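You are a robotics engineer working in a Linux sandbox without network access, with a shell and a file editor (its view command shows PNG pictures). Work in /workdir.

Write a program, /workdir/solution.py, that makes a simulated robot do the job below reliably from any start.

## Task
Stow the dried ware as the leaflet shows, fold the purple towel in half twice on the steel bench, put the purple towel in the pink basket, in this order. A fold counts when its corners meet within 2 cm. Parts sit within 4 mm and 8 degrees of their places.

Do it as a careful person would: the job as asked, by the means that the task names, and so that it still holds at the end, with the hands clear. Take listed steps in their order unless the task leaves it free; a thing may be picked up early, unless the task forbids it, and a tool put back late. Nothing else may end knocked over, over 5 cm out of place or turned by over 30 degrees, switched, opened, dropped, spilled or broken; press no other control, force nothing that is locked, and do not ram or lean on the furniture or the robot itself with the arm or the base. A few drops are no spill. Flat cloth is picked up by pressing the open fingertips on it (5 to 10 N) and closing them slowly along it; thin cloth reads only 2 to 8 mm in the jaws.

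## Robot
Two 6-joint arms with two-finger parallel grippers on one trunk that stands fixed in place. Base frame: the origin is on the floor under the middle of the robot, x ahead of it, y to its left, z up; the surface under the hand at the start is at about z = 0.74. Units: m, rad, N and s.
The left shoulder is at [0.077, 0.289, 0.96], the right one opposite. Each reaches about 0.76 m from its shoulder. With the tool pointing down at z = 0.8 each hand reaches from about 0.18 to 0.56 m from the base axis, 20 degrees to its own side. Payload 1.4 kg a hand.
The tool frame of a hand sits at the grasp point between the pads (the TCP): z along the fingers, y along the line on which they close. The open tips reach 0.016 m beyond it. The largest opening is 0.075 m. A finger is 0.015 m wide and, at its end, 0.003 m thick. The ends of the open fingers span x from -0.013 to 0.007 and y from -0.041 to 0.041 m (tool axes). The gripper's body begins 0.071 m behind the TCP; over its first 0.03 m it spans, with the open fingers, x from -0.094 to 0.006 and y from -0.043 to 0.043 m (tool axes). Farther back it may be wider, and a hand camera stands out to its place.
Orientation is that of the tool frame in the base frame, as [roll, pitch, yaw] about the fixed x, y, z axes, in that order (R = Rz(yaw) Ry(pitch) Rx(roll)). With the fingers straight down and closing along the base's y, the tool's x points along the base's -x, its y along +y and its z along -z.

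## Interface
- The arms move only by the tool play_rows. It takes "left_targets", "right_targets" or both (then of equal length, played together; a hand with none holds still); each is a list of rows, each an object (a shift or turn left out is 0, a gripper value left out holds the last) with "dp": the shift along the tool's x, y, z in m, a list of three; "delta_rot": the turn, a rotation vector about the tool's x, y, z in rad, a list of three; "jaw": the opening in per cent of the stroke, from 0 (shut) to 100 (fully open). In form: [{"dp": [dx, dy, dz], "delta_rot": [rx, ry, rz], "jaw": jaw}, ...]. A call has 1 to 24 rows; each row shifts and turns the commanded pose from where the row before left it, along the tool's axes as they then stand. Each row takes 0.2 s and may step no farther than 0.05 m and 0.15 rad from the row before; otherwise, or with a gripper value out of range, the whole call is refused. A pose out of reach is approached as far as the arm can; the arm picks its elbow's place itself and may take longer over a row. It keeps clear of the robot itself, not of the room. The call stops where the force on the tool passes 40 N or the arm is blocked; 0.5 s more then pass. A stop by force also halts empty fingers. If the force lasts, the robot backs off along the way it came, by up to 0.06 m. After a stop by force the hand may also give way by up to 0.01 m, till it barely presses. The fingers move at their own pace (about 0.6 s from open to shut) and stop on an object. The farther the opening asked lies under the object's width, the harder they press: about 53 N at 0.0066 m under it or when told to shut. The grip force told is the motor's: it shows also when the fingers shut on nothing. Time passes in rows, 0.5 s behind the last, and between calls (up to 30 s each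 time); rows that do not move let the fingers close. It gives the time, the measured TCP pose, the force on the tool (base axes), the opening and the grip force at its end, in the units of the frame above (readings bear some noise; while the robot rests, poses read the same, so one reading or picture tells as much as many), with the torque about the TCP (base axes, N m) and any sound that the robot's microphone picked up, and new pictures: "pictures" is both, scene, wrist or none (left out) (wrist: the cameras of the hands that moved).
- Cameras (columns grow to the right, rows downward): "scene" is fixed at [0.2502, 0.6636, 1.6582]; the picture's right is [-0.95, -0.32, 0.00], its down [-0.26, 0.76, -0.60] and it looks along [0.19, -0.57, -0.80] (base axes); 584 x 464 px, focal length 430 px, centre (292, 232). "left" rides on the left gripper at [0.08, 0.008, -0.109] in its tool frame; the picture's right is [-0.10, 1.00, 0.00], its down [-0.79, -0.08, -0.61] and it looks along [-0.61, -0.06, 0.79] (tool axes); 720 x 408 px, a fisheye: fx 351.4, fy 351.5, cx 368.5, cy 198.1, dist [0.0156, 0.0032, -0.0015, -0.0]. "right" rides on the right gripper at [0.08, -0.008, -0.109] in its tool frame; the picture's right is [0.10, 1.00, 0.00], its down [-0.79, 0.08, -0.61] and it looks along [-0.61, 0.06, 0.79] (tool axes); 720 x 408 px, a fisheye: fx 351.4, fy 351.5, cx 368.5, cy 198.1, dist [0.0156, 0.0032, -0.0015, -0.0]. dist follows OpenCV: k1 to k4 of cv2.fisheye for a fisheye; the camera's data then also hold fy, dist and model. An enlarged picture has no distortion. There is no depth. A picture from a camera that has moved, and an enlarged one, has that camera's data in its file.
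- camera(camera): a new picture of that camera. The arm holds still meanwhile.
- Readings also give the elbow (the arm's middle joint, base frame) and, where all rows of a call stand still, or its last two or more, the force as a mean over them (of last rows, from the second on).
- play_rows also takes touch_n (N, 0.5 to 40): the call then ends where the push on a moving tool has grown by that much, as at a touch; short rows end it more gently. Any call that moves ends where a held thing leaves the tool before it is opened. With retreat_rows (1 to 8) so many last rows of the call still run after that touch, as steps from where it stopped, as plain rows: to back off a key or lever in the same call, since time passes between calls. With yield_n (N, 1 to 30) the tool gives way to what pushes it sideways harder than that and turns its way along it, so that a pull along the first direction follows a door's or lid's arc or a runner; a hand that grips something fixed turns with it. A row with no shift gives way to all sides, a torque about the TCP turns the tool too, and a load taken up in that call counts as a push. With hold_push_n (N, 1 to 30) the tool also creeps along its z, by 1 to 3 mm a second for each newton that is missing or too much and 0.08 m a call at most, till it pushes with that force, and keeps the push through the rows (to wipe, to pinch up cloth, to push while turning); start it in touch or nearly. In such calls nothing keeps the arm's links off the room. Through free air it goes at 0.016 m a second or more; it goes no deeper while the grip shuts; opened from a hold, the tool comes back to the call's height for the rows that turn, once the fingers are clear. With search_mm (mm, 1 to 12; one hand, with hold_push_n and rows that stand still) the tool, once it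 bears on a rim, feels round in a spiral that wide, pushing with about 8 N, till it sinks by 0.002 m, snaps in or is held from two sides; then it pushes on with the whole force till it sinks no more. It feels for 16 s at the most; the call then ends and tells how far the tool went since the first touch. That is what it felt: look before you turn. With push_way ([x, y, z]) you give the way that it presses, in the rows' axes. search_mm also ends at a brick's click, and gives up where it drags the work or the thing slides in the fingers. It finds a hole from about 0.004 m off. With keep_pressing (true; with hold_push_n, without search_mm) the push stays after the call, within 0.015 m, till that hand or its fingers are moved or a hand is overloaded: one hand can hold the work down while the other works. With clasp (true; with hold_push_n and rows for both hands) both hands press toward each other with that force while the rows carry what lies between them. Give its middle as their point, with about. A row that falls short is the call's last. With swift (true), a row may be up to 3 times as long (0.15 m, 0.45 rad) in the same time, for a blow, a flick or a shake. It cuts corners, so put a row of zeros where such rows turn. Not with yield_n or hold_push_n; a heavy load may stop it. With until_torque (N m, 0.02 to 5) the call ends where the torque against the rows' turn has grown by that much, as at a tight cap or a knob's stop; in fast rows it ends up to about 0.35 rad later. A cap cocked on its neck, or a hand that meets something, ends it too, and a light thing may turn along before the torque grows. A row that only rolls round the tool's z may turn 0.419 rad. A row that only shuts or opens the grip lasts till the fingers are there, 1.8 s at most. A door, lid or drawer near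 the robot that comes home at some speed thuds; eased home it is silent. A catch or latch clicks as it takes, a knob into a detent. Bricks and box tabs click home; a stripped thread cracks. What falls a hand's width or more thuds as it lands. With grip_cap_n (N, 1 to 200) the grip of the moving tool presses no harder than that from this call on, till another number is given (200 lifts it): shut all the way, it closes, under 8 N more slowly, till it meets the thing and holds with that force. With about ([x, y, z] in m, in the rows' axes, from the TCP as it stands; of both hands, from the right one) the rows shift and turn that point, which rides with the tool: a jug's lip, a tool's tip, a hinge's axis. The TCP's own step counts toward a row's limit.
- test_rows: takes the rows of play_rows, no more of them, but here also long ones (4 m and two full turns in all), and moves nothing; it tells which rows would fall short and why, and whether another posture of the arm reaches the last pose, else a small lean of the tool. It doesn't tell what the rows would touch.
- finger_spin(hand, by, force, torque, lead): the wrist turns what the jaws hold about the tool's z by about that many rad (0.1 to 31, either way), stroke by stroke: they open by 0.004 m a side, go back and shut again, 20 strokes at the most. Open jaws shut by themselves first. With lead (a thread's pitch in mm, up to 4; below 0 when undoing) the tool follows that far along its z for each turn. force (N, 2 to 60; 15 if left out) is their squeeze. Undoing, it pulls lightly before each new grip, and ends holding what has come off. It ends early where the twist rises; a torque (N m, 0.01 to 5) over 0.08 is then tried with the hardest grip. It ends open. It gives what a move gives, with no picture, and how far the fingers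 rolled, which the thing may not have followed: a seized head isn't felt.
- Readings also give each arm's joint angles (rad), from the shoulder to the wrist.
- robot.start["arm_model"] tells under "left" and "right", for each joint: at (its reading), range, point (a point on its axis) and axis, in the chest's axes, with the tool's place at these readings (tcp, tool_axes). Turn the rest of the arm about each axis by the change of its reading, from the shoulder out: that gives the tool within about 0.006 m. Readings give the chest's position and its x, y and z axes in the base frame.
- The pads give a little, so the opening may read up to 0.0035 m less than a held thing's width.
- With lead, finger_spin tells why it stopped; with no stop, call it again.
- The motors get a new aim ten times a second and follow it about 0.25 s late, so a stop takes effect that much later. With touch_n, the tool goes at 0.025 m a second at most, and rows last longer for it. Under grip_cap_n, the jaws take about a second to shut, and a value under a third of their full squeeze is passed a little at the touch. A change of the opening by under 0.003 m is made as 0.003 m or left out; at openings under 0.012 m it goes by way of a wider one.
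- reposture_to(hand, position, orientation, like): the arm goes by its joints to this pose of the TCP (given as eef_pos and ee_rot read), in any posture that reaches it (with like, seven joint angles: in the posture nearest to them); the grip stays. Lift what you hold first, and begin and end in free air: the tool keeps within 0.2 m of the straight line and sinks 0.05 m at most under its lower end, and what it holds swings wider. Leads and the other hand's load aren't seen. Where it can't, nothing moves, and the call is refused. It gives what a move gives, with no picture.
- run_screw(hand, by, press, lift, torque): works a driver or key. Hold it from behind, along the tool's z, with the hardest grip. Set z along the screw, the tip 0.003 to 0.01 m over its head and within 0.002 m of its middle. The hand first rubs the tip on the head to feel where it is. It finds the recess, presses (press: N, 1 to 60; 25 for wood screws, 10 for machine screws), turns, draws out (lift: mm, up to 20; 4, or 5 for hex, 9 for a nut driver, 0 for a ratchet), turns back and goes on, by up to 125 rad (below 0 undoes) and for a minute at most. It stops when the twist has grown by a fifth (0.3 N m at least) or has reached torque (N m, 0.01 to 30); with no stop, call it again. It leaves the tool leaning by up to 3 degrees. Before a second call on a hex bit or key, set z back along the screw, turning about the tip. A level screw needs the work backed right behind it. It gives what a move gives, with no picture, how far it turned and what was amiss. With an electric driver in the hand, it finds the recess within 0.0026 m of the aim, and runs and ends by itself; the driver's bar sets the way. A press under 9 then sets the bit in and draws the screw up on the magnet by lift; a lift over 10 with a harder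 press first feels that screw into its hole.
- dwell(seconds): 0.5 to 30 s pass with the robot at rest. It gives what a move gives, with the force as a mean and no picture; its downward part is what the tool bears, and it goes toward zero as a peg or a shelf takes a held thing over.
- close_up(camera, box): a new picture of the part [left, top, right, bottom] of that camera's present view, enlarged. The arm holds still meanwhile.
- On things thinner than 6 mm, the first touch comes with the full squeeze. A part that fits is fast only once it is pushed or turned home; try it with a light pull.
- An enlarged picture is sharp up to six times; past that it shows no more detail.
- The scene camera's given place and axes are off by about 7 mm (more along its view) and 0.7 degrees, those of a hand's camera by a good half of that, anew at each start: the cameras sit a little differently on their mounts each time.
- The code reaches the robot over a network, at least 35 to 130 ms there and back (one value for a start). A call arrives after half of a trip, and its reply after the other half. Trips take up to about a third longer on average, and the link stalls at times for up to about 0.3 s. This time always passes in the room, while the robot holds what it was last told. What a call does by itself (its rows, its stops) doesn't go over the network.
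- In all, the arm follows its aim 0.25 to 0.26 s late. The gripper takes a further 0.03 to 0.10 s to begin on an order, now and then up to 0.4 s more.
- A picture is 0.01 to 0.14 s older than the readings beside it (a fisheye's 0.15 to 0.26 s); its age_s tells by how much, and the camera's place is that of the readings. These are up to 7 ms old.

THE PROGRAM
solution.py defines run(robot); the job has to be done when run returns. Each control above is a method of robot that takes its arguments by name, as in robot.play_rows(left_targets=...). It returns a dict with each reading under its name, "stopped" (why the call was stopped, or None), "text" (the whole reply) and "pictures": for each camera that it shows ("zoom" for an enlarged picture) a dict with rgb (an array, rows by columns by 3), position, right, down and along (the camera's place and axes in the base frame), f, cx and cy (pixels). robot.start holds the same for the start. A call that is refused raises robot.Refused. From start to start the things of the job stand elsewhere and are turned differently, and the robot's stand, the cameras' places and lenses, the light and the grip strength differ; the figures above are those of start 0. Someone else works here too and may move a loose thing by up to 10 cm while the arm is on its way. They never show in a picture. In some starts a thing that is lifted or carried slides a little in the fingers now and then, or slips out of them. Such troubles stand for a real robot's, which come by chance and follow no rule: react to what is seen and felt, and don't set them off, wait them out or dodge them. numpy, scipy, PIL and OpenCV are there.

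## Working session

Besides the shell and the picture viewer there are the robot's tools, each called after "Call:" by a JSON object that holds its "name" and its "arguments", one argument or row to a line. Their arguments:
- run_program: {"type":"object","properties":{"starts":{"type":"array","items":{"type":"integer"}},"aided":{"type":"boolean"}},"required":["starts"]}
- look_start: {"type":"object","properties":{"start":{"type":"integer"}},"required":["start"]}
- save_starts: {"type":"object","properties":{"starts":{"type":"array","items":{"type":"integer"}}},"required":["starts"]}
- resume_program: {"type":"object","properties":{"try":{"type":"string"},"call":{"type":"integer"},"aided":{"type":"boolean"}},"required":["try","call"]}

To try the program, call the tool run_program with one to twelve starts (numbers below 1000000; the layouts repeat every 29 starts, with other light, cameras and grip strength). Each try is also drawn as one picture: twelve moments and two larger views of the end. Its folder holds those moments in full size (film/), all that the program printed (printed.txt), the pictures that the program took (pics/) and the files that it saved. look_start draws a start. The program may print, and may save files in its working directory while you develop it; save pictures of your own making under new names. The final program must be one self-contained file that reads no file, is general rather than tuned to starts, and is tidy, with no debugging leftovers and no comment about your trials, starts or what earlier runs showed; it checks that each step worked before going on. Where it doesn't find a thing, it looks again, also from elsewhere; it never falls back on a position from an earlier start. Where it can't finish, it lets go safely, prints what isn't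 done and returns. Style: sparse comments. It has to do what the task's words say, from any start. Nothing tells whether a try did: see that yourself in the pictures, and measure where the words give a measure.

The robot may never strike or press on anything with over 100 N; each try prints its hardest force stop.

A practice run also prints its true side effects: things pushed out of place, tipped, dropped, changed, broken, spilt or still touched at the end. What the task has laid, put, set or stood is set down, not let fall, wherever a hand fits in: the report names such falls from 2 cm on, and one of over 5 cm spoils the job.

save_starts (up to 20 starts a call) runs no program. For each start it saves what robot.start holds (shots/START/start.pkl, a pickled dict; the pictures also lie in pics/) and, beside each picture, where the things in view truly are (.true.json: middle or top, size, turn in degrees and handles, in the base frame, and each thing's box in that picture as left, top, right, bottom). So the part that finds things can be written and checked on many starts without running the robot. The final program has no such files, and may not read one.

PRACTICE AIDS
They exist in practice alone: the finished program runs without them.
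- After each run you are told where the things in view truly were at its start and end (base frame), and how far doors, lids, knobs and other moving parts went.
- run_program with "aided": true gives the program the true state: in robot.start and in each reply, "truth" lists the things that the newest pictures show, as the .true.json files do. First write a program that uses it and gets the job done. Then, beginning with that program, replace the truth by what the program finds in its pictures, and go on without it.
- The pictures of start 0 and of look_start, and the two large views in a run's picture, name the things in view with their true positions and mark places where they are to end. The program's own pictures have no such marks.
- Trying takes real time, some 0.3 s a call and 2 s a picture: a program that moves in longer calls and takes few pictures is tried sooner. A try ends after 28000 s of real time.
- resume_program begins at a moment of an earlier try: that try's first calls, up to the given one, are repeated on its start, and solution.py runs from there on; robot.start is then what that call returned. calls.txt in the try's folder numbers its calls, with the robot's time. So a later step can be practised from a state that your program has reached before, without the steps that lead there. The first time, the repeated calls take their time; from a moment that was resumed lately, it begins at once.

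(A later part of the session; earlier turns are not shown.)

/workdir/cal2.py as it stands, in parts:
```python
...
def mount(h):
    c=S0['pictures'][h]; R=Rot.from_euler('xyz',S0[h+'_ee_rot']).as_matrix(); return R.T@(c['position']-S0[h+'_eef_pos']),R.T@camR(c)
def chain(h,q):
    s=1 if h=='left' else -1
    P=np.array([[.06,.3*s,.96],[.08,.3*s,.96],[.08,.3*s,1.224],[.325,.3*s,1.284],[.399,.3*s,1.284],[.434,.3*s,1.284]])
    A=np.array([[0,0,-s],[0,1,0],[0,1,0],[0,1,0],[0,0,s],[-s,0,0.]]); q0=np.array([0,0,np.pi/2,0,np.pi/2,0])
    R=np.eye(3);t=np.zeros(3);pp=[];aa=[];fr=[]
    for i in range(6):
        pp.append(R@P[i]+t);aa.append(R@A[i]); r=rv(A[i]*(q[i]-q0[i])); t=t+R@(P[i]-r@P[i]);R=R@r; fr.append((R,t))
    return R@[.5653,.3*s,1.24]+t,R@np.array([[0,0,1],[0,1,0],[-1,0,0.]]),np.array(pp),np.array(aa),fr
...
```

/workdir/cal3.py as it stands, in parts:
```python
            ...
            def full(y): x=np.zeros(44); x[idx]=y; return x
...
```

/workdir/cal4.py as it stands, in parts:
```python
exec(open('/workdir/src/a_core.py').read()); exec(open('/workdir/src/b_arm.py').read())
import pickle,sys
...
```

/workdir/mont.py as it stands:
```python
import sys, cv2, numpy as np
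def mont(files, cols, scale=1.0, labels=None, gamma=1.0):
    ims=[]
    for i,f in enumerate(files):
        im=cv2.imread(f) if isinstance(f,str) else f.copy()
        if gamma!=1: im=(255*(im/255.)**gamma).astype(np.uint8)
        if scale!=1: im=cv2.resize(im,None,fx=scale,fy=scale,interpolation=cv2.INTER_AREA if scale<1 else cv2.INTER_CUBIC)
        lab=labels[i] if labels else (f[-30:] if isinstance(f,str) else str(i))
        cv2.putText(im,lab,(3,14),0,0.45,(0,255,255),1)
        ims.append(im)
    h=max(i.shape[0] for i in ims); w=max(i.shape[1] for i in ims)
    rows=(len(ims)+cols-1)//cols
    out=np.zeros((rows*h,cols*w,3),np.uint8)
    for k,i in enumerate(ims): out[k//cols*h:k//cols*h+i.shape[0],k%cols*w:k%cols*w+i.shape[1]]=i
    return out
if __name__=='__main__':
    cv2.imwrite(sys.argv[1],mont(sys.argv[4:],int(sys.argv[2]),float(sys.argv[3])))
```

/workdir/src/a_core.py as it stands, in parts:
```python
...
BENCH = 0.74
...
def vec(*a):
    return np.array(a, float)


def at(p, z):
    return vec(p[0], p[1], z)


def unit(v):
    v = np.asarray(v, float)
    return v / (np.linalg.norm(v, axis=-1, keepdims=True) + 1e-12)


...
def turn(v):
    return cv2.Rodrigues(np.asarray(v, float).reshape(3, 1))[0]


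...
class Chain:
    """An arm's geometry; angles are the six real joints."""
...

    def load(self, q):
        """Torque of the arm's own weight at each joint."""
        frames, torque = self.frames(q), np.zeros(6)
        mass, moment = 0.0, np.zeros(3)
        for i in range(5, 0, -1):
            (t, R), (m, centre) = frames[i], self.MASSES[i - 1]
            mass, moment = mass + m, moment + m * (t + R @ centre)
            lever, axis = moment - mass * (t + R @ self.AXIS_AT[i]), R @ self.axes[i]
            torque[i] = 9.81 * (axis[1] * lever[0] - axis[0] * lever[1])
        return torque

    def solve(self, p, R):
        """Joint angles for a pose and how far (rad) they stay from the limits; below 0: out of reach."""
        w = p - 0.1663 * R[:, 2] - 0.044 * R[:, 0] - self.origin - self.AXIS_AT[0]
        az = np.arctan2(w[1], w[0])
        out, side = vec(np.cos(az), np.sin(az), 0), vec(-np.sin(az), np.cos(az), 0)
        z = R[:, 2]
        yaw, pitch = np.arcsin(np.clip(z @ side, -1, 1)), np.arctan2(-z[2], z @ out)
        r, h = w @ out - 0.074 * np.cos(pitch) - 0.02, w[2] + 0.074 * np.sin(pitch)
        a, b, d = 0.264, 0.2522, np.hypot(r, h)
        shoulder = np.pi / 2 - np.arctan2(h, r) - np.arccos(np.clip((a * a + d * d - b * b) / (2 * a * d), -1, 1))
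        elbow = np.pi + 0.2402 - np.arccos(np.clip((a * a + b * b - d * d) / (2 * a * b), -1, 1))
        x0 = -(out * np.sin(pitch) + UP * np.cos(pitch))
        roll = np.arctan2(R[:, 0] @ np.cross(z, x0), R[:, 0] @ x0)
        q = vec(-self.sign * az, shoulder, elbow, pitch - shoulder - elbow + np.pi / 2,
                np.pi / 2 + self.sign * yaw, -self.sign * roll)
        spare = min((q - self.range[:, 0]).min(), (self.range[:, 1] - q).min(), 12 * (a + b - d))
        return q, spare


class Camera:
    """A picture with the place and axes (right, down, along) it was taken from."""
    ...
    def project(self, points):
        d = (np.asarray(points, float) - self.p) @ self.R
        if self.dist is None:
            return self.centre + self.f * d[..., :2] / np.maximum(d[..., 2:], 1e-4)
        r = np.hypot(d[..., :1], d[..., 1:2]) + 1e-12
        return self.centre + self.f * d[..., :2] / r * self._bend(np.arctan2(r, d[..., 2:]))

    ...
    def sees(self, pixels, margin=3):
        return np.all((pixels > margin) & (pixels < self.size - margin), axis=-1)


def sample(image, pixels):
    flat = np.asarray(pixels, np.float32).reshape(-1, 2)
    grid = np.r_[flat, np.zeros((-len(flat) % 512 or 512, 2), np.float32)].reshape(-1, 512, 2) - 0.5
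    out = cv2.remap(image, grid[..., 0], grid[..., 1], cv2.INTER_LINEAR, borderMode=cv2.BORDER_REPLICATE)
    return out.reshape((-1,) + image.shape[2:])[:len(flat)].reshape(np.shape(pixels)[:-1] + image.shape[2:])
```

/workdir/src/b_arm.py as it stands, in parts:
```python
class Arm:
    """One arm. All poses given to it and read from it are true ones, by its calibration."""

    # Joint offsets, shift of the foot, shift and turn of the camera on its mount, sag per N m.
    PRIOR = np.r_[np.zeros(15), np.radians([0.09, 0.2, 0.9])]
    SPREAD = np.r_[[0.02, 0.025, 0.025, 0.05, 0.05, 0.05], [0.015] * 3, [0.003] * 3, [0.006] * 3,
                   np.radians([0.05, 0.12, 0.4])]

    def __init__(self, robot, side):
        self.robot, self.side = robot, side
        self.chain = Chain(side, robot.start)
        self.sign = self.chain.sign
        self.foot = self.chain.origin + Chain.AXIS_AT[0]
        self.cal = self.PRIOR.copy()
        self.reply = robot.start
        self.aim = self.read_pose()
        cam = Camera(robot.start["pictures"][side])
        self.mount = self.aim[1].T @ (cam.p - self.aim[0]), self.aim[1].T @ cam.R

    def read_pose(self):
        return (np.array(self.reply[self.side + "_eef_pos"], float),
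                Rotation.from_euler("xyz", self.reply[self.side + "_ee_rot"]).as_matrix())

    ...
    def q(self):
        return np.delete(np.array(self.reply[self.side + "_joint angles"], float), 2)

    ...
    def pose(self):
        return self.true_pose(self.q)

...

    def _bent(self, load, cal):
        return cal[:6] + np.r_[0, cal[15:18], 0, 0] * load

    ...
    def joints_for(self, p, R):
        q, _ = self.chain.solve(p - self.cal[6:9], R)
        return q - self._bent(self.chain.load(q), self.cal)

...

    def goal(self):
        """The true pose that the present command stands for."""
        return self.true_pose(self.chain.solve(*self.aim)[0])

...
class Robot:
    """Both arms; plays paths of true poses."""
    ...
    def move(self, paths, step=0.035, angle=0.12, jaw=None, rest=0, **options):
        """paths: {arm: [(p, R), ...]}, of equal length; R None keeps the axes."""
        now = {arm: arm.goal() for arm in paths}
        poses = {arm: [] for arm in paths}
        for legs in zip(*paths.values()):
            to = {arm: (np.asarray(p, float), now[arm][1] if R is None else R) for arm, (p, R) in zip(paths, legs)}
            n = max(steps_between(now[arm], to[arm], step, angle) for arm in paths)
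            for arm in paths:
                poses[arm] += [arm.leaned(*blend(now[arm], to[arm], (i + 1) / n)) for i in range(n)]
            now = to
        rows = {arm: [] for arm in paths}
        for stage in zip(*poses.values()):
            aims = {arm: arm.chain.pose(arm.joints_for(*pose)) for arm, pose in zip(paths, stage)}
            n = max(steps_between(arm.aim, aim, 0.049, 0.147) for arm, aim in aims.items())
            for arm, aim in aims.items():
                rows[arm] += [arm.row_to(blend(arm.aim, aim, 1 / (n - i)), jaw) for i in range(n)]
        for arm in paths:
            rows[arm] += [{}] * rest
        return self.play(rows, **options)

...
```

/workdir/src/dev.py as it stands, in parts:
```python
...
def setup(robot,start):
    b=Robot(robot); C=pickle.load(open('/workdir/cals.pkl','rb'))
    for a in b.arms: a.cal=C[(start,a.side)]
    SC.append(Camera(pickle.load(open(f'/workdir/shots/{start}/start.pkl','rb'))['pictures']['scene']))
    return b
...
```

View /workdir/v/a.png

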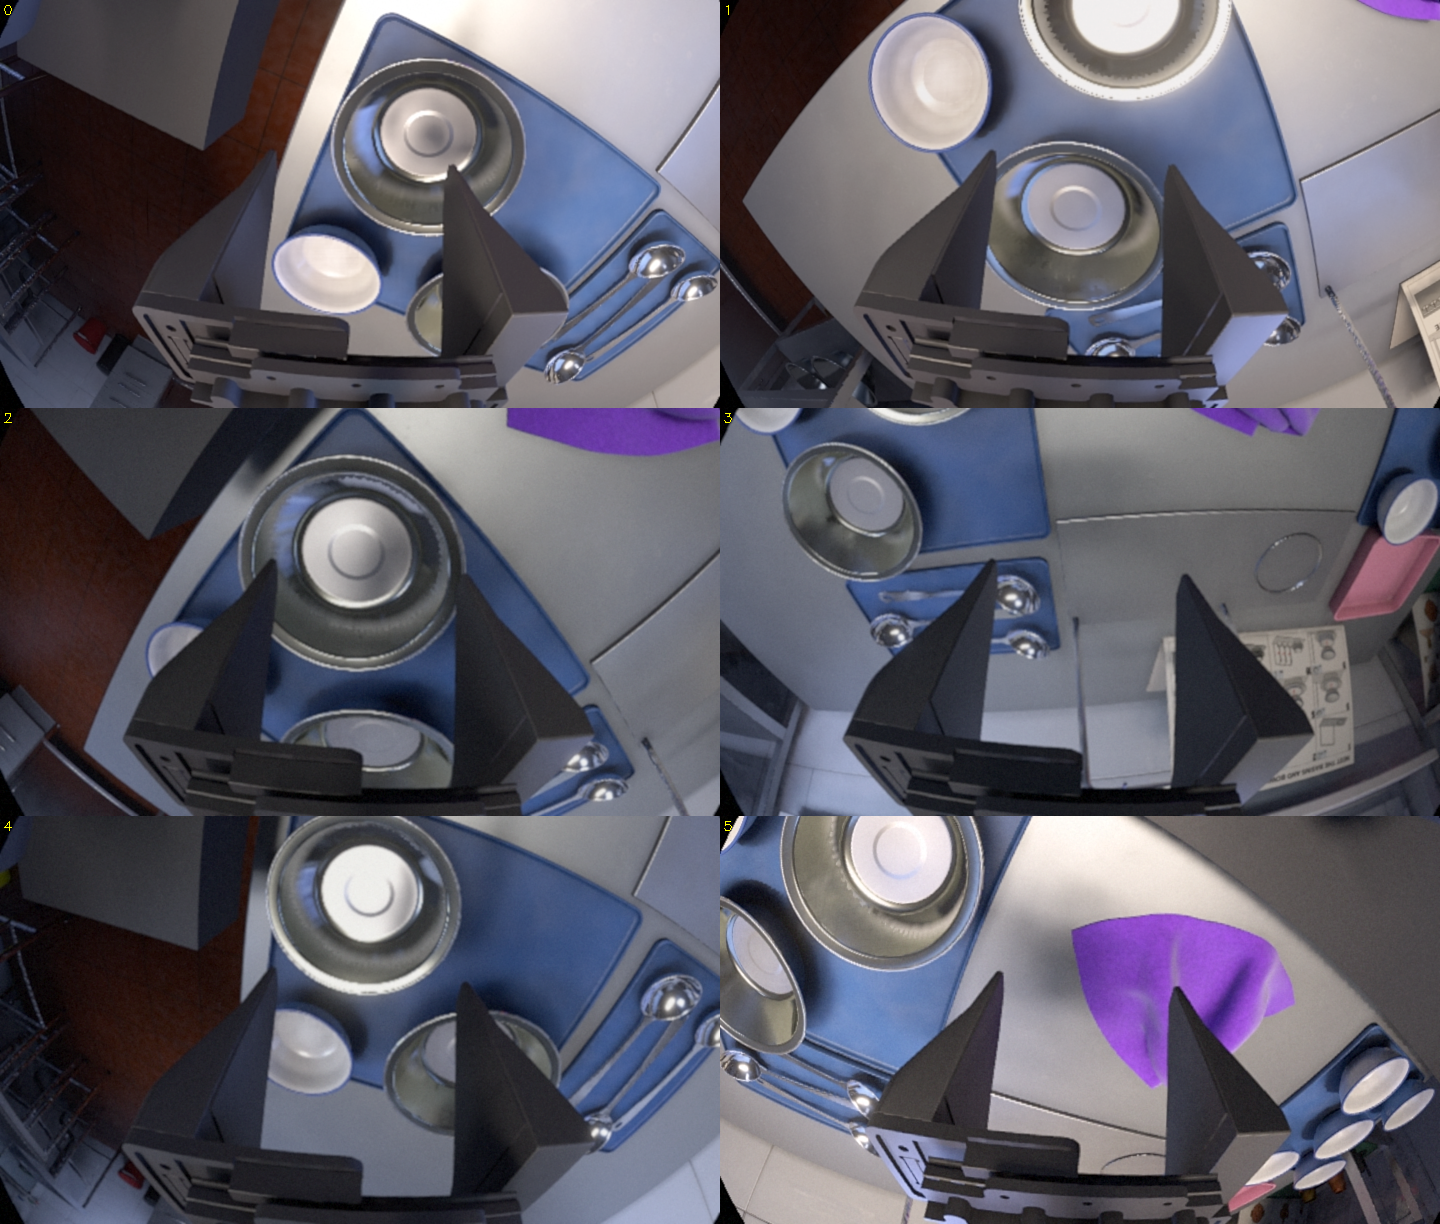

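View /workdir/v/b.png

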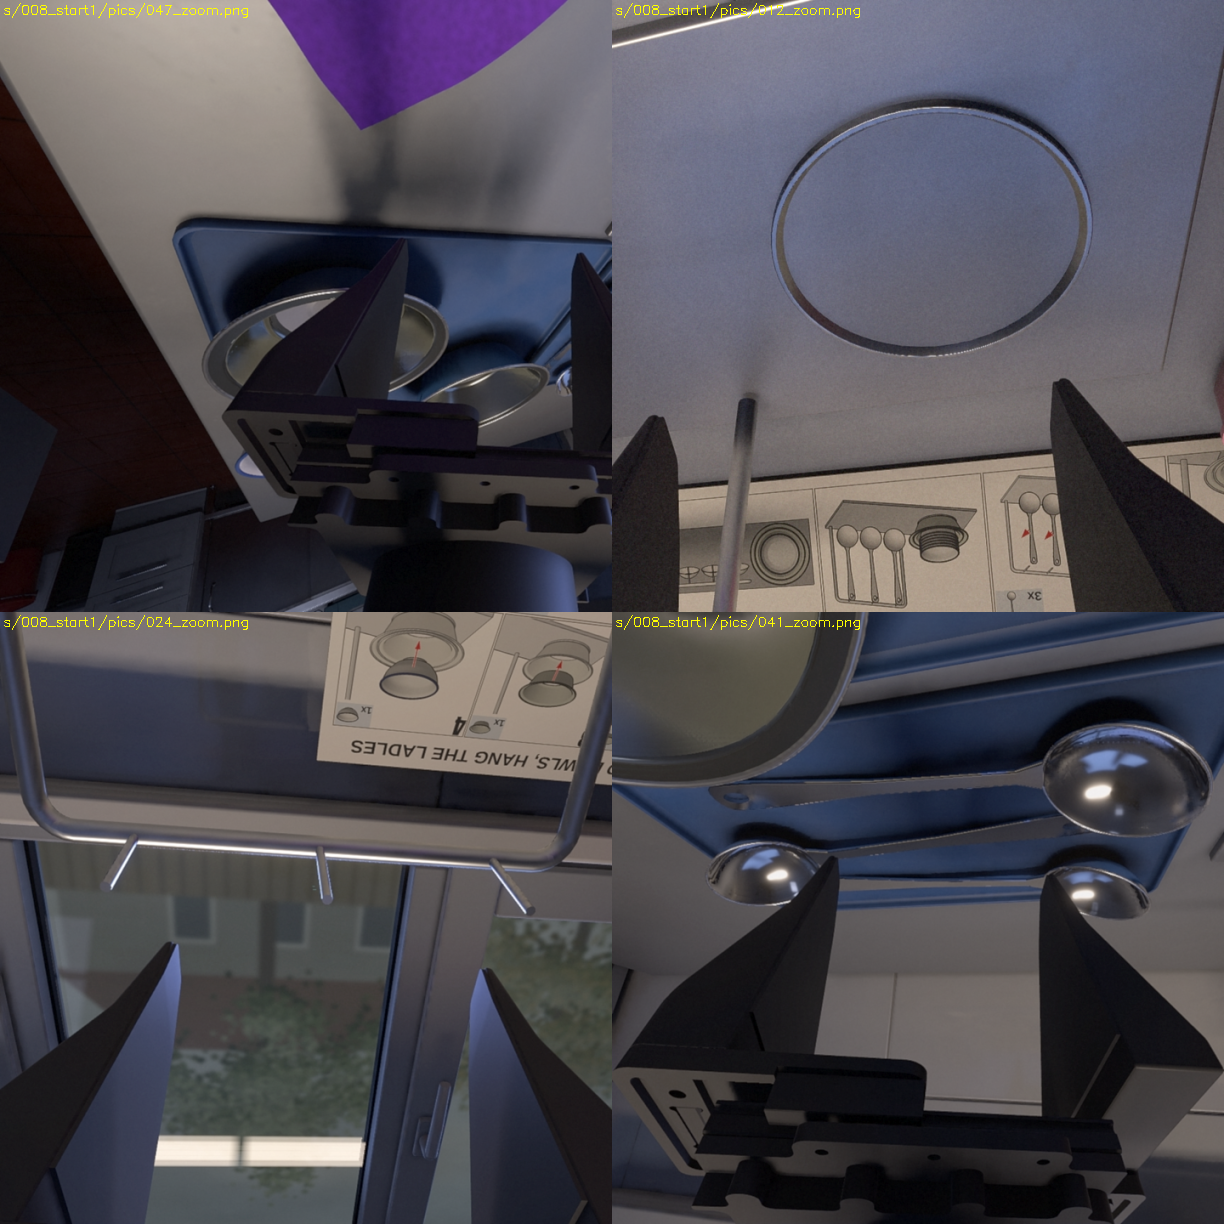

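```bash
cd /workdir
python3 - <<'E'
import re
s=open('src/b_arm.py').read()
a=s.index('    # Joint offsets'); b=s.index('    def read_pose')
s=s[:a]+'''    # Joint offsets, shift and lean of the foot, shift and turn of the camera on its mount, sag per N m.
    MEAN = np.r_[np.zeros(17), np.radians([0.09, 0.2, 0.9])]
    SPREAD = np.r_[[0.02, 0.025, 0.025, 0.05, 0.05, 0.05], [0.015] * 3, [0.008] * 2, [0.003] * 3, [0.005] * 3,
                   np.radians([0.05, 0.12, 0.4])]

    def __init__(self, robot, side):
        self.robot, self.side = robot, side
        self.chain = Chain(side, robot.start)
        self.sign = self.chain.sign
        self.foot = self.chain.origin + Chain.AXIS_AT[0]
        self.x, self.mean, self.spread = self.MEAN.copy(), self.MEAN, self.SPREAD
        self.slack = np.zeros(6)
        self.burden = 0.0
        self.reply = robot.start
        self.aim = self.read_pose()
        cam = Camera(robot.start["pictures"][side])
        self.mount = self.aim[1].T @ (cam.p - self.aim[0]), self.aim[1].T @ cam.R

'''+s[b:]
a=s.index('    def _bent'); b=s.index('    def goal')
s=s[:a]+'''    def bent(self, load, slack):
        return self.x[:6] + np.r_[0, self.x[17:20], 0, 0] * load + slack

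    def lean(self):
        return turn(np.r_[self.x[9:11], 0])

    def placed(self, p, R):
        """From the chain's frame to the room."""
        lean = self.lean()
        return self.foot + self.x[6:9] + (p - self.foot) @ lean.T, lean @ R

    def true_pose(self, q):
        return self.placed(*self.chain.pose(q + self.bent(self.chain.load(q, self.burden), self.slack)))

    def camera_in_hand(self):
        return self.mount[0] + self.x[11:14], turn(self.x[14:17]) @ self.mount[1]

    def solve(self, p, R):
        """Motor angles for a true pose, and the room (rad) left to the limits."""
        lean = self.lean()
        q, stretch = self.chain.solve(self.foot + (p - self.foot - self.x[6:9]) @ lean, lean.T @ R)
        q = q - self.bent(self.chain.load(q, self.burden), self.slack)
        return q, min((q - self.chain.range[:, 0]).min(), (self.chain.range[:, 1] - q).min(), stretch)

    def spare(self, p, R):
        return self.solve(p, R)[1]

'''+s[b:]
s=s.replace("arm.chain.pose(arm.joints_for(*pose))","arm.chain.pose(arm.solve(*pose)[0])")
open('src/b_arm.py','w').write(s)
s=open('src/a_core.py').read()
s=s.replace('''    def load(self, q):
        """Torque of the arm's own weight at each joint."""
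        frames, torque = self.frames(q), np.zeros(6)
        mass, moment = 0.0, np.zeros(3)
''','''    def load(self, q, burden=0.0):
        """Torque of the arm's weight and a mass in its hand at each joint."""
        frames, torque = self.frames(q), np.zeros(6)
        mass, moment = burden, burden * (frames[5][0] + frames[5][1] @ self.TCP_AT)
''')
s=s.replace('''        """Joint angles for a pose and how far (rad) they stay from the limits; below 0: out of reach."""''','''        """Joint angles for a pose, and how far (rad) the elbow is from straight; below 0: out of reach."""''')
s=s.replace('''        spare = min((q - self.range[:, 0]).min(), (self.range[:, 1] - q).min(), 12 * (a + b - d))
        return q, spare
''','''        return q, 12 * (a + b - d)
''')
open('src/a_core.py','w').write(s)
E
cat > src/c_sight.py <<'E'


# How red, green and blue change from the inside of an edge to its outside.
ANY, BRIGHTER, DARKER = vec(0, 0, 0), vec(0.33, 0.33, 0.33), vec(-0.33, -0.33, -0.33)
INTO_BLUE, OUT_OF_BLUE = vec(-1.3, 0, 0.8), vec(1.3, 0, -0.8)


def wire(points, sense=ANY, tube=0.0):
    """Outline rows (point, tangent, sense, tube radius) along a chain of points, the inside to its left."""
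    a, b = np.asarray(points[:-1], float), np.asarray(points[1:], float)
    return np.c_[(a + b) / 2, unit(b - a), np.tile(np.r_[sense, tube], (len(a), 1))]


def line(a, b, sense=ANY, tube=0.0, step=0.012):
    return wire(np.linspace(a, b, max(1, round(np.linalg.norm(np.subtract(b, a)) / step)) + 1), sense, tube)


def rod(a, b, tube, step=0.012):
    return np.r_[line(a, b, ANY, tube, step), line(b, a, ANY, tube, step)]


def circle(radius, z, sense=ANY, tube=0.0, count=48):
    a = np.linspace(0, 2 * np.pi, count + 1)
    r = radius / np.cos(np.pi / count)
    return wire(np.c_[r * np.cos(a), r * np.sin(a), np.full(len(a), z)], sense, tube)


def oblong(length, width, z, corner, sense=ANY, tube=0.0, step=0.015):
    x, y = length / 2, width / 2
    ends = [((x, corner - y), (x, y - corner)), ((x - corner, y), (corner - x, y)),
            ((-x, y - corner), (-x, corner - y)), ((corner - x, -y), (x - corner, -y))]
    return np.concatenate([line(at(a, z), at(b, z), sense, tube, step) for a, b in ends])


def finger_outline(gap):
    rows = []
    for s in (1, -1):
        points = (FINGER + vec(0, gap / 2, 0)) * (1, s, 1)
        rows += [line(a, b, BRIGHTER, step=0.003) for a, b in zip(points[::s][:-1], points[::s][1:])]
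    return np.concatenate(rows)


FINGER = np.array([[0.012, 0.024, -0.046], [0.009, 0.011, -0.012], [0.008, 0.003, 0.016], [0.008, 0, 0.016],
                   [-0.003, 0, 0.016], [-0.036, 0, -0.03]])
FINGER_HULL = np.array([[0.009, 0, 0.016], [0.009, 0.003, 0.016], [-0.004, 0, 0.016], [0.014, 0.028, -0.052],
                        [0.014, 0, -0.075], [-0.05, 0, -0.045], [0.014, 0.028, -0.075], [-0.05, 0, -0.075]])
PALM_HULL = np.array([[x, y, z] for x in (0.012, -0.1) for y in (-0.052, 0.052) for z in (-0.055, -0.13)])


class Kind:
    """A sort of thing: its outline about the middle of its foot, and the discs (radius, height) that hide others."""

    def __init__(self, name, outline, foot=BENCH, discs=()):
        self.name, self.outline, self.foot, self.discs = name, outline, foot, discs


TRAY_FLOOR = BENCH + 0.004
BOWL = Kind("bowl", circle(0.0582, 0.0525, INTO_BLUE), TRAY_FLOOR, ((0.061, 0.053), (0.053, 0.03), (0.036, 0.008)))
SMALL_BASIN = Kind("small basin", circle(0.078, 0.0485, INTO_BLUE), TRAY_FLOOR, ((0.078, 0.05), (0.058, 0.025), (0.043, 0)))
LARGE_BASIN = Kind("large basin", circle(0.092, 0.0545, INTO_BLUE), TRAY_FLOOR, ((0.092, 0.056), (0.069, 0.028), (0.052, 0)))
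TRAY = Kind("tray", oblong(0.33, 0.31, 0.006, 0.02, OUT_OF_BLUE, 0.005))
ON_BENCH, ROUND = vec(0.1, 0.1, 0.0005, 1e-5, 1e-5, 0.3), vec(0.1, 0.1, 0.0005, 1e-5, 1e-5, 1e-5)


class Thing:
    """Something seen; x is its shift and turn from where it was first taken to be."""

    def __init__(self, kind, p, R=None, spread=ROUND):
        self.kind, self.outline = kind, kind.outline
        self.base = np.asarray(p, float), np.eye(3) if R is None else R
        self.x, self.mean, self.spread = np.zeros(6), np.zeros(6), spread

    @property
    def p(self):
        return self.base[0] + self.x[:3]

    @property
    def R(self):
        return turn(self.x[3:]) @ self.base[1]

    def point(self, *local):
        return self.p + self.R @ vec(*local)


def twists(p, R=np.eye(3)):
    """Velocity at the origin and spin for shifts along, and turns about, the axes R at p."""
    return np.block([[R, np.cross(p, R.T).T], [np.zeros((3, 3)), R]])


class View(Camera):
    """A hand's picture; x is the slack in the arm's joints when it was taken."""

    SLACK = np.radians([0.12, 0.1, 0.12, 0.2, 0.15, 0.15])

    def __init__(self, data, arm):
        super().__init__(data)
        self.arm, self.q, self.gap = arm, arm.q, arm.gap
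        self.load = arm.chain.load(self.q, arm.burden)
        self.x, self.mean, self.spread = np.zeros(6), np.zeros(6), self.SLACK
        self.zoom = self.f[0] / 351
        self.grain = max(1.0, self.zoom / 2)
        self.image = cv2.GaussianBlur(self.rgb.astype(np.float32), (0, 0), 0.7 * self.grain)
        self.marks = {}
        self.update()
        self.mask()

    def update(self):
        arm = self.arm
        frames = arm.chain.frames(self.q + arm.bent(self.load, self.x))
        t, R = frames[-1]
        self.hand = p, R = arm.placed(t + R @ Chain.TCP_AT, R @ Chain.TCP_AXES)
        mp, mR = arm.camera_in_hand()
        self.p, self.R = p + R @ mp, R @ mR
        points, axes = arm.placed(np.array([t + r @ c for (t, r), c in zip(frames, Chain.AXIS_AT)]),
                                  np.array([r @ a for (_, r), a in zip(frames, arm.chain.axes)]).T)
        joints = np.r_[np.cross(points, axes.T).T, axes]
        self.twists = np.c_[joints, twists(arm.foot + arm.x[6:9])[:, :5], twists(self.p, R),
                            joints[:, 1:4] * self.load[1:4], joints]

    def mask(self, margin=4):
        """Works out which pixels the gripper leaves clear."""
        clear = np.ones(self.rgb.shape[:2], np.uint8)
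        for hull in [(FINGER_HULL + vec(0, self.gap / 2, 0)) * (1, s, 1) for s in (1, -1)] + [PALM_HULL]:
            points = np.concatenate([(hull[:, None] * t + hull * (1 - t)).reshape(-1, 3) for t in (0.25, 0.5, 1)])
            pixels = self.project(self.hand[0] + points @ self.hand[1].T).clip(-5000, 5000)
            cv2.fillConvexPoly(clear, cv2.convexHull(pixels.astype(np.int32)), 0)
        if self.dist is not None:
            rows, columns = np.indices(clear.shape)
            clear[np.hypot(columns - self.centre[0], rows - self.centre[1]) > 385] = 0
        self.room = cv2.distanceTransform(np.pad(clear, 1), cv2.DIST_L2, 3)[1:-1, 1:-1] / self.zoom - margin

    def frame_of(self, thing):
        return self.hand if thing.kind is FINGERS else (thing.p, thing.R)

    def edges(self, thing, rows):
        """Where outline rows lie in the room, as this camera sees them."""
        p, R = self.frame_of(thing)
        P, T = p + rows[:, :3] @ R.T, rows[:, 3:6] @ R.T
        return P + rows[:, 9:] * unit(np.cross(P - self.p, T)), T

    def hidden(self, P, things):
        out = np.zeros(len(P), bool)
        for thing in things:
            eye, local = (self.p - thing.p) @ thing.R, (P - thing.p) @ thing.R
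            for radius, z in thing.kind.discs:
                t = (z - eye[2]) / np.minimum(local[:, 2] - eye[2], -1e-6)
                out |= (t > 0) & (t < 1) & (np.linalg.norm((eye + t[:, None] * (local - eye))[:, :2], axis=1) < radius + 0.003)
        return out

    def profiles(self, thing, reach, others=()):
        """Edge strength across each visible outline point, at half-pixel steps out to reach."""
        rows = thing.outline
        P, T = self.edges(thing, rows)
        u = self.project(P)
        seen = self.sees(u, 4)
        if thing.kind is not FINGERS:
            seen &= (sample(self.room, u) > 0) & ~self.hidden(P, [o for o in others if o is not thing])
            for radius, z in thing.kind.discs[:1]:
                eye = (self.p - thing.p) @ thing.R
                local = rows[:, :3]
                cross = eye + (z - eye[2]) / np.minimum(local[:, 2:] - eye[2], -1e-6) * (local - eye)
                seen &= (local[:, 2] > z - 0.01) | (np.linalg.norm(cross[:, :2], axis=1) < radius - 0.012)
        rows, P, T, u = rows[seen], P[seen], T[seen], u[seen]
        t = unit(self.project(P + 1e-4 * T) - u)
        n = t[:, ::-1] * (-1, 1)
        half = int(np.ceil(2 * reach * self.zoom / self.grain)) + 2
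        steps = np.arange(-half, half + 1) * 0.5 * self.grain
        along = vec(-2, -1, 0, 1, 2)[:, None] * self.grain
        shades = sample(self.image, u[:, None, None] + steps[:, None, None] * n[:, None, None]
                        + along * t[:, None, None]).mean(2)
        slope = (shades[:, 2:] - shades[:, :-2]) / (ndimage.uniform_filter1d(shades, 17, axis=1)[:, 1:-1] + 15)
        sense = rows[:, None, 6:9]
        score = np.where(sense.any(-1), (slope * sense).sum(-1), np.sqrt((slope ** 2).mean(-1)))
        return rows, u, n, steps[1:-1], score

    def trace(self, thing, reach, others=()):
        """The edges found near a thing's outline, and how many were looked for."""
        rows, u, n, steps, score = self.profiles(thing, reach, others)
        a, b, c = score[:, :-2], score[:, 1:-1], score[:, 2:]
        worth = np.where((b >= a) & (b > c) & (b > 0.018), b / (b + 0.15), 0)
        worth = worth * np.exp(-(steps[1:-1] / (reach * self.zoom)) ** 2)
        i, k = np.arange(len(u)), worth.argmax(1)
        a, b, c, found = a[i, k], b[i, k], c[i, k], worth[i, k] > 0
        offset = steps[k + 1] + 0.25 * self.grain * (a - c) / np.minimum(a - 2 * b + c, -1e-9)
        return (rows[found], (u + offset[:, None] * n)[found], n[found]), len(rows)

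    def misfit(self, thing, marks):
        """Misfit of traced edges (fisheye pixels) and its change with the thing's motion."""
        rows, u, n = marks
        P, _ = self.edges(thing, rows)
        seen = self.project(P + np.r_[np.zeros((1, 3)), 1e-5 * np.eye(3)][:, None])
        across = ((seen - u) * n).sum(-1) / self.zoom
        g = (across[1:] - across[0]).T / 1e-5
        return across[0], np.c_[g, np.cross(P, g)]

    def normal_equations(self, thing, marks, scale):
        r, W = self.misfit(thing, marks)
        w = 1 / (1 + (r / scale) ** 2) ** 2 / (0.25 * max(scale, 1) ** 2) / (1 + len(r) / 12)
        return W.T @ (W * w[:, None]), W.T @ (r * w)

    def fit(self, thing, reaches=(8, 4, 2, 2), others=()):
        """Fits one thing to this picture; gives the share of its visible outline that agrees, and that size."""
        for reach in reaches:
            marks, count = self.trace(thing, reach, others)
            for _ in range(2):
                A, b = self.normal_equations(thing, marks, 0.6 * reach)
                T = twists(thing.p) * thing.spread
                thing.x -= thing.spread * np.linalg.solve(T.T @ A @ T + np.eye(6), T.T @ b + thing.x / thing.spread)
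        return self.agreement(thing, others)

    def agreement(self, thing, others=()):
        marks, count = self.trace(thing, 2, others)
        return (np.abs(self.misfit(thing, marks)[0]) < 1).sum() / max(count, 1), count / len(thing.outline)


FINGERS = Kind("fingers", None)


def adjust(views, scales=(1.0, 1.0)):
    """Fits the arms' calibrations and the things' places to all traced edges at once."""
    blocks = list(dict.fromkeys([b for view in views for b in (view.arm, view, *view.marks)]))
    ends = np.cumsum([len(b.x) for b in blocks])
    index = {b: np.arange(end - len(b.x), end) for b, end in zip(blocks, ends)}
    for scale in scales:
        H = np.eye(ends[-1])
        g = np.concatenate([(b.x - b.mean) / b.spread for b in blocks])
        for view in views:
            view.update()
            for thing, marks in view.marks.items():
                A, b = view.normal_equations(thing, marks, scale)
                T = np.c_[-view.twists, twists(thing.p)] * np.r_[view.arm.spread, view.spread, thing.spread]
                if thing.kind is FINGERS:
                    T[:, :11] = T[:, 17:] = 0
                i = np.r_[index[view.arm], index[view], index[thing]]
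                H[np.ix_(i, i)] += T.T @ A @ T
                g[i] += T.T @ b
        step = np.linalg.solve(H, g)
        for b in blocks:
            b.x = b.x - b.spread * step[index[b]]
    for view in views:
        view.update()
E
cat > off.py <<'E'
import glob
for f in sorted(glob.glob('/workdir/src/[a-h]_*.py')): exec(compile(open(f).read(),f,'exec'))
import pickle,sys,json,os,time
from mont import mont
np.set_printoptions(precision=4,suppress=True,linewidth=200)
class Fake:
    def __init__(s,n): s.start=pickle.load(open(f'/workdir/shots/{n}/start.pkl','rb')) if isinstance(n,int) else n
def truth(n):
    T={}
    for f in glob.glob(f'/workdir/shots/{n%29}/**/*.true.json',recursive=True):
        t=json.load(open(f))
        for o in (t if isinstance(t,list) else t['things']): T[(o['name'],tuple(o.get('centre',o.get('top'))))]=o
    return list(T.values())
def stand_xy(n): return vec(*[t for t in truth(n) if 'stand' in t['name']][0]['centre'][:2],0)
def true_things(n):
    S=stand_xy(n); o=[]
    for k,ps in ((BOWL,[(-245,391),(-356,492),(-356,290),(-134,492),(-134,290),(-355,-487)]),(LARGE_BASIN,[(-173,-451)]),(SMALL_BASIN,[(-330,-314)]),(TRAY,[(-245,391),(-245,-389)])):
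        for p in ps: o.append(Thing(k,S+at(vec(*p)/1000,k.foot),spread=vec(4e-4,4e-4,2e-4,1e-5,1e-5,1e-5)))
    return o
def rect(cam,o,e1,e2,w,h,res,grid=0.02,gamma=0.7):
    "image of the plane o+e1*s+e2*t; s right, t down"
    s,t=np.meshgrid((np.arange(int(w/res))+.5)*res,(np.arange(int(h/res))+.5)*res)
    P=vec(*o)+s[...,None]*vec(*e1)+t[...,None]*vec(*e2); u=cam.project(P)
    im=sample(cam.rgb,u)[...,::-1]*cam.sees(u)[...,None]; im=np.ascontiguousarray((255*(im/255.)**gamma).astype(np.uint8))
    if grid:
        for a in np.arange(0,w,grid):
            for c in np.arange(0,h,grid): cv2.circle(im,(int(a/res),int(c/res)),1,(0,255,255) if abs(a/grid%5)>.01 or abs(c/grid%5)>.01 else (0,0,255),-1)
    return im
def draw(cam,P,col=(0,255,0),im=None,r=1,gamma=0.7,k=1):
    if im is None:
        im=np.ascontiguousarray((255*(cam.rgb[...,::-1]/255.)**gamma).astype(np.uint8))
        if k!=1: im=cv2.resize(im,None,fx=k,fy=k,interpolation=cv2.INTER_CUBIC)
    U=np.atleast_2d(P); U=cam.project(U) if U.shape[-1]==3 else U
    for u in U.reshape(-1,2)*k:
        if np.all(np.abs(u)<5000): cv2.circle(im,(int((u[0]-.5)*16),int((u[1]-.5)*16)),int(r*16),col,-1,cv2.LINE_AA,4)
    return im
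def show(v,things=None,k=1,r=.8):
    im=draw(v,np.zeros((0,2)),k=k)
    for t in (v.marks if things is None else things):
        draw(v,v.edges(t,t.outline)[0],(0,0,255),im,r,k=k)
        if t in v.marks: draw(v,v.marks[t][1],(0,255,0),im,r,k=k)
    return im
def old_views(start):
    "views of run 005, with the old calibration"
    out,st=pickle.load(open(f'/workdir/runs/005_start{start}/cal.pkl','rb')); b=Robot(Fake(st)); C=pickle.load(open('/workdir/cals.pkl','rb')); V=[]
    for a in b.arms: c=C[(start,a.side)]; a.x=np.r_[c[:9],0,0,c[9:]]
    for h,rep in out:
        a=getattr(b,h); cam=Camera(rep['pictures'][h]); R=cam.R@a.mount[1].T; q=a.chain.solve(cam.p-R@a.mount[0],R)[0]
        a.reply=dict(st); a.reply[h+'_joint angles']=np.insert(q,2,0); V.append(View(rep['pictures'][h],a))
    return b,V
E
cat > t1.py <<'E'
from off import *
ims=[]
for n in range(6):
    b=Robot(Fake(n))
    for a in b.arms:
        v=View(b.robot.start['pictures'][a.side],a); f=Thing(FINGERS,np.zeros(3)); f.outline=finger_outline(v.gap)
        for reach in (20,10,5,3,2):
            v.marks[f]=v.trace(f,reach)[0]; adjust([v],(reach*.6,)*2)
        v.mask(); print(n,a.side,a.x[11:14]*1e3,np.degrees(a.x[14:17]),v.agreement(f))
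        im=show(v,k=2); cs,_=cv2.findContours(cv2.resize((v.room>0).astype(np.uint8),None,fx=2,fy=2),cv2.RETR_LIST,cv2.CHAIN_APPROX_NONE); cv2.drawContours(im,cs,-1,(255,255,0))
        ims.append(im[230:,200:1300])
cv2.imwrite('v/a.png',mont(ims[:4],2,.75))
E
python3 t1.py
```

```text
0 left [ 2.1212  0.0345 -4.5464] [-0.0804 -0.0256  0.0711] (np.float64(0.40217391304347827), 1.0)
0 right [ 3.1315  1.067  -0.9143] [ 0.0626  0.0389 -0.0776] (np.float64(0.42391304347826086), 1.0)
1 left [1.1599 0.4543 5.5999] [-0.026   0.0564 -0.0065] (np.float64(0.532608695652174), 1.0)
1 right [6.6702 2.3642 1.3065] [-0.0648  0.0767 -0.0402] (np.float64(0.6195652173913043), 1.0)
2 left [ 6.9138  0.4166 -3.2432] [-0.041   0.1354  0.0325] (np.float64(0.5760869565217391), 1.0)
2 right [ 1.0659 -0.2845  7.7837] [0.0023 0.1529 0.045 ] (np.float64(0.5543478260869565), 1.0)
3 left [ 6.6019 -2.4839 -4.4582] [0.0023 0.0531 0.0875] (np.float64(0.42391304347826086), 1.0)
3 right [ 1.0209 -3.7632  5.3357] [0.0567 0.1239 0.1031] (np.float64(0.5869565217391305), 1.0)
4 left [5.6713 0.22   1.1987] [-0.0717  0.1028  0.0502] (np.float64(0.5869565217391305), 1.0)
4 right [ 4.5143 -0.0525 -5.9332] [ 0.1237 -0.0523 -0.1276] (np.float64(0.43478260869565216), 1.0)
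5 left [ 1.9277 -1.5598  5.7303] [-0.0794  0.0828  0.1028] (np.float64(0.4891304347826087), 1.0)
5 right [ 0.2905 -3.7338  3.9427] [0.0361 0.0201 0.099 ] (np.float64(0.5217391304347826), 1.0)
```

View /workdir/v/a.png

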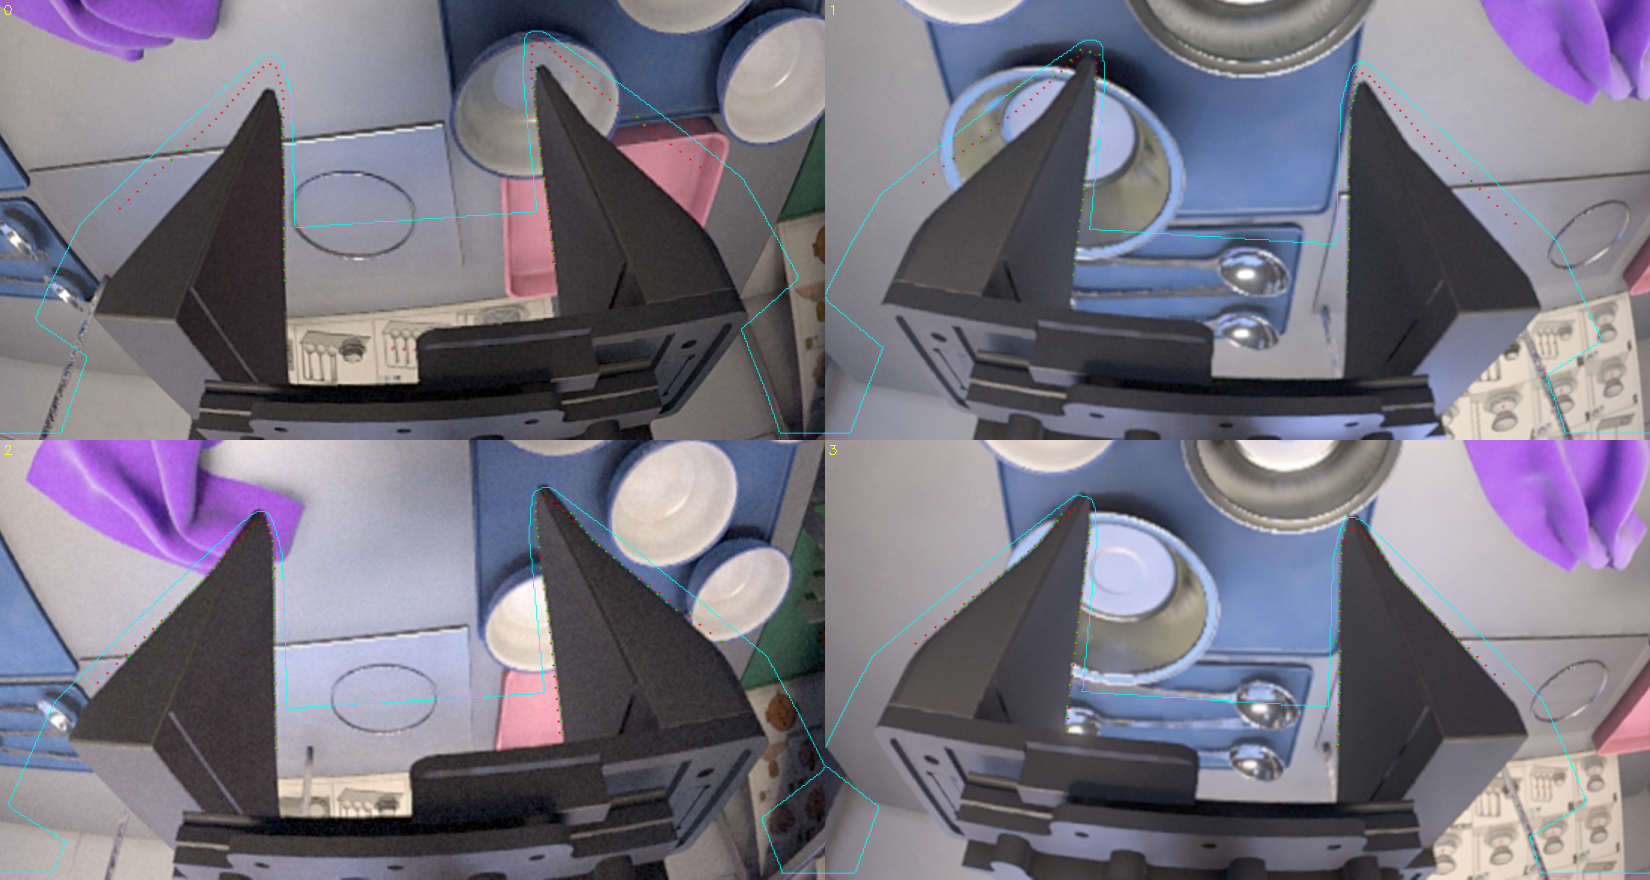

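```bash
cd /workdir; python3 - <<'E'
s=open('src/c_sight.py').read()
a=s.index('        a, b, c = score[:, :-2]'); b=s.index('        i, k = np.arange(len(u))')
s=s[:a]+'''        a, b, c = score[:, :-2], score[:, 1:-1], score[:, 2:]
        worth = np.where((b >= a) & (b > c) & (b > 0.018), b / (np.abs(b) + 0.15), 0)
        expected, width = np.zeros((len(u), 1)), reach * self.zoom
        if reach > 6 and len(u):
            # The shift of the whole outline that meets most edges.
            shifts = np.mgrid[-1:1:25j, -1:1:25j].reshape(2, -1) * width
            k = np.round((n @ shifts - steps[1]) / (steps[1] - steps[0])).astype(int).clip(0, b.shape[1] - 1)
            spread = ndimage.maximum_filter1d(worth, 1 + 2 * int(width / self.grain / 5), axis=1)
            votes = np.take_along_axis(spread, k, 1).sum(0) * (1 - 0.15 * (shifts ** 2).sum(0) / width ** 2)
            expected, width = n @ shifts[:, [votes.argmax()]], width / 3
        worth = worth * np.exp(-((steps[1:-1] - expected) / width) ** 2) * (np.abs(steps[1:-1] - expected) < 1.5 * width)
'''+s[b:]
open('src/c_sight.py','w').write(s)
E
cat > t1.py <<'E'
from off import *
import off
off.FINGER[:]=np.array([[0.006, 0.024, -0.046], [0.006, 0.011, -0.012], [0.005, 0.003, 0.016], [0.005, 0, 0.016],
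                   [-0.006, 0, 0.016], [-0.039, 0, -0.03]])
F=np.array([[0.006,0.0215,-0.040],[0.006,0.0155,-0.026],[0.006,0.0105,-0.012],[0.0055,0.006,0.002],[0.005,0.0028,0.016],[0.005,0,0.016],[-0.005,0,0.016],[-0.0125,0,0.006],[-0.039,0,-0.03]])
V=[]
for n in range(29):
    b=Robot(Fake(n))
    for a in b.arms:
        v=View(b.robot.start['pictures'][a.side],a); v.f_=Thing(FINGERS,np.zeros(3)); V.append(v)
# free coordinates: outer y of vertices 0-4, x of all
for it in range(8):
    off.FINGER=F
    for v in V:
        f=v.f_; f.outline=finger_outline(v.gap)
        for reach in (25,10,5,3,2)[0 if it<3 else 2:]:
            v.marks[f]=v.trace(f,reach)[0]; adjust([v],(reach*.5,)*2)
    X=np.array([v.arm.x[11:17] for v in V]); ag=np.array([v.agreement(v.f_)[0] for v in V])
    print(it,X.mean(0)[:3]*1e3,np.degrees(X.mean(0)[3:]),X.std(0)[:3]*1e3,np.degrees(X.std(0)[3:]),np.sort(ag)[[0,3,10,29]])
    good=[v for v,g in zip(V,ag) if g>np.percentile(ag,15)]
    # joint linear solve: shape + mounts
    free=[(i,1) for i in range(5)]+[(i,0) for i in (0,1,2,3,4,6,7,8)]
    def shape(y):
        G=F.copy()
        for (i,j),d in zip(free,y): G[i,j]+=d
        G[5,0]=G[4,0]; return G
    def assign(rows,gap):
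        P=rows[:,:3].copy(); s=np.sign(P[:,1]); P[:,1]=np.abs(P[:,1])-gap/2
        A,B=F[:-1],F[1:]; t=np.clip(((P[:,None]-A)*(B-A)).sum(-1)/((B-A)**2).sum(-1),0,1); k=np.linalg.norm(A+t[...,None]*(B-A)-P[:,None],axis=-1).argmin(1); return k,t[np.arange(len(P)),k],s
    H=np.diag([1/.002**2]*5+[1/.0007**2]*5+[1/.003**2]*3); g=np.zeros(len(free))
    for v in good:
        m=v.marks[v.f_]; r,W=v.misfit(v.f_,m); w=1/(1+(r/1.)**2)**2/.25/8; k,t,s=assign(m[0],v.gap); gl=W[:,:3]@v.hand[1]; gl[:,1]*=s
        J=np.array([(((shape(e)-F)[k]*(1-t[:,None])+(shape(e)-F)[k+1]*t[:,None])*gl).sum(1) for e in np.eye(len(free))]).T
        M=-W@v.twists[:,11:17]; sp=vec(.003,.003,.003,.005,.005,.005)
        Hm=M.T@(M*w[:,None])+np.diag(1/sp**2); Hx=J.T@(M*w[:,None]); gm=M.T@(r*w)+v.arm.x[11:17]/sp**2
        H+=J.T@(J*w[:,None])-Hx@np.linalg.solve(Hm,Hx.T); g+=J.T@(r*w)-Hx@np.linalg.solve(Hm,gm)
    F=shape(-np.linalg.solve(H,g))
print(repr(F.round(4)))
for s in (0,1): print(X[s::2].mean(0)[:3]*1e3)
ims=[]
for i in np.argsort(ag)[[0,1,20,50]]:
    v=V[i]; v.mask(); im=show(v,k=2,r=1.2); cs,_=cv2.findContours(cv2.resize((v.room>0).astype(np.uint8),None,fx=2,fy=2),cv2.RETR_LIST,cv2.CHAIN_APPROX_NONE); cv2.drawContours(im,cs,-1,(255,255,0))
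    ims.append(im[230:,200:1300])
cv2.imwrite('v/a.png',mont(ims[:4],2,.7))
E
python3 t1.py
```

```text
0 [ 1.7151 -0.118   1.0773] [-0.0252  0.0746  0.0207] [3.2191 2.1169 2.889 ] [0.1348 0.0454 0.0775] [0.4186 0.4767 0.6395 0.686 ]
1 [ 0.1696 -0.194   1.0142] [-0.0295 -0.048   0.0219] [3.2254 2.0701 3.0251] [0.1303 0.0523 0.072 ] [0.4535 0.4884 0.7442 0.8256]
2 [-0.362  -0.1362  0.4945] [-0.037  -0.0829  0.0233] [3.2242 2.0612 3.1532] [0.1516 0.0736 0.0839] [0.4186 0.5465 0.8953 0.9419]
3 [-0.5537 -0.1256  0.399 ] [-0.0427 -0.0321  0.0294] [3.2296 2.0517 3.2438] [0.1561 0.0892 0.0901] [0.3721 0.593  0.9186 0.9419]
4 [-0.4893 -0.127   0.4137] [-0.0413 -0.0201  0.0288] [3.2284 2.0523 3.2465] [0.1583 0.0924 0.091 ] [0.407  0.593  0.9302 0.9535]
5 [-0.4104 -0.128   0.4221] [-0.0403 -0.0162  0.0285] [3.2262 2.0514 3.2449] [0.16   0.0927 0.0914] [0.407  0.5814 0.9302 0.9535]
6 [-0.3374 -0.1264  0.4305] [-0.0406 -0.0152  0.029 ] [3.2255 2.0491 3.2447] [0.1597 0.0926 0.0906] [0.3953 0.5814 0.9302 0.9535]
7 [-0.2801 -0.1263  0.4335] [-0.0399 -0.0145  0.0282] [3.2232 2.0495 3.243 ] [0.1603 0.0929 0.0905] [0.407  0.5814 0.9302 0.9535]
array([[ 0.0077,  0.0168, -0.04  ],
       [ 0.0073,  0.0114, -0.026 ],
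       [ 0.0064,  0.0066, -0.012 ],
       [ 0.0064,  0.0041,  0.002 ],
       [ 0.0052,  0.0025,  0.016 ],
       [ 0.0052,  0.    ,  0.016 ],
       [-0.0051,  0.    ,  0.016 ],
       [-0.0153,  0.    ,  0.006 ],
       [-0.0388,  0.    , -0.03  ]])
[-0.1678 -0.2619  0.0377]
[-0.3925  0.0093  0.8292]
```

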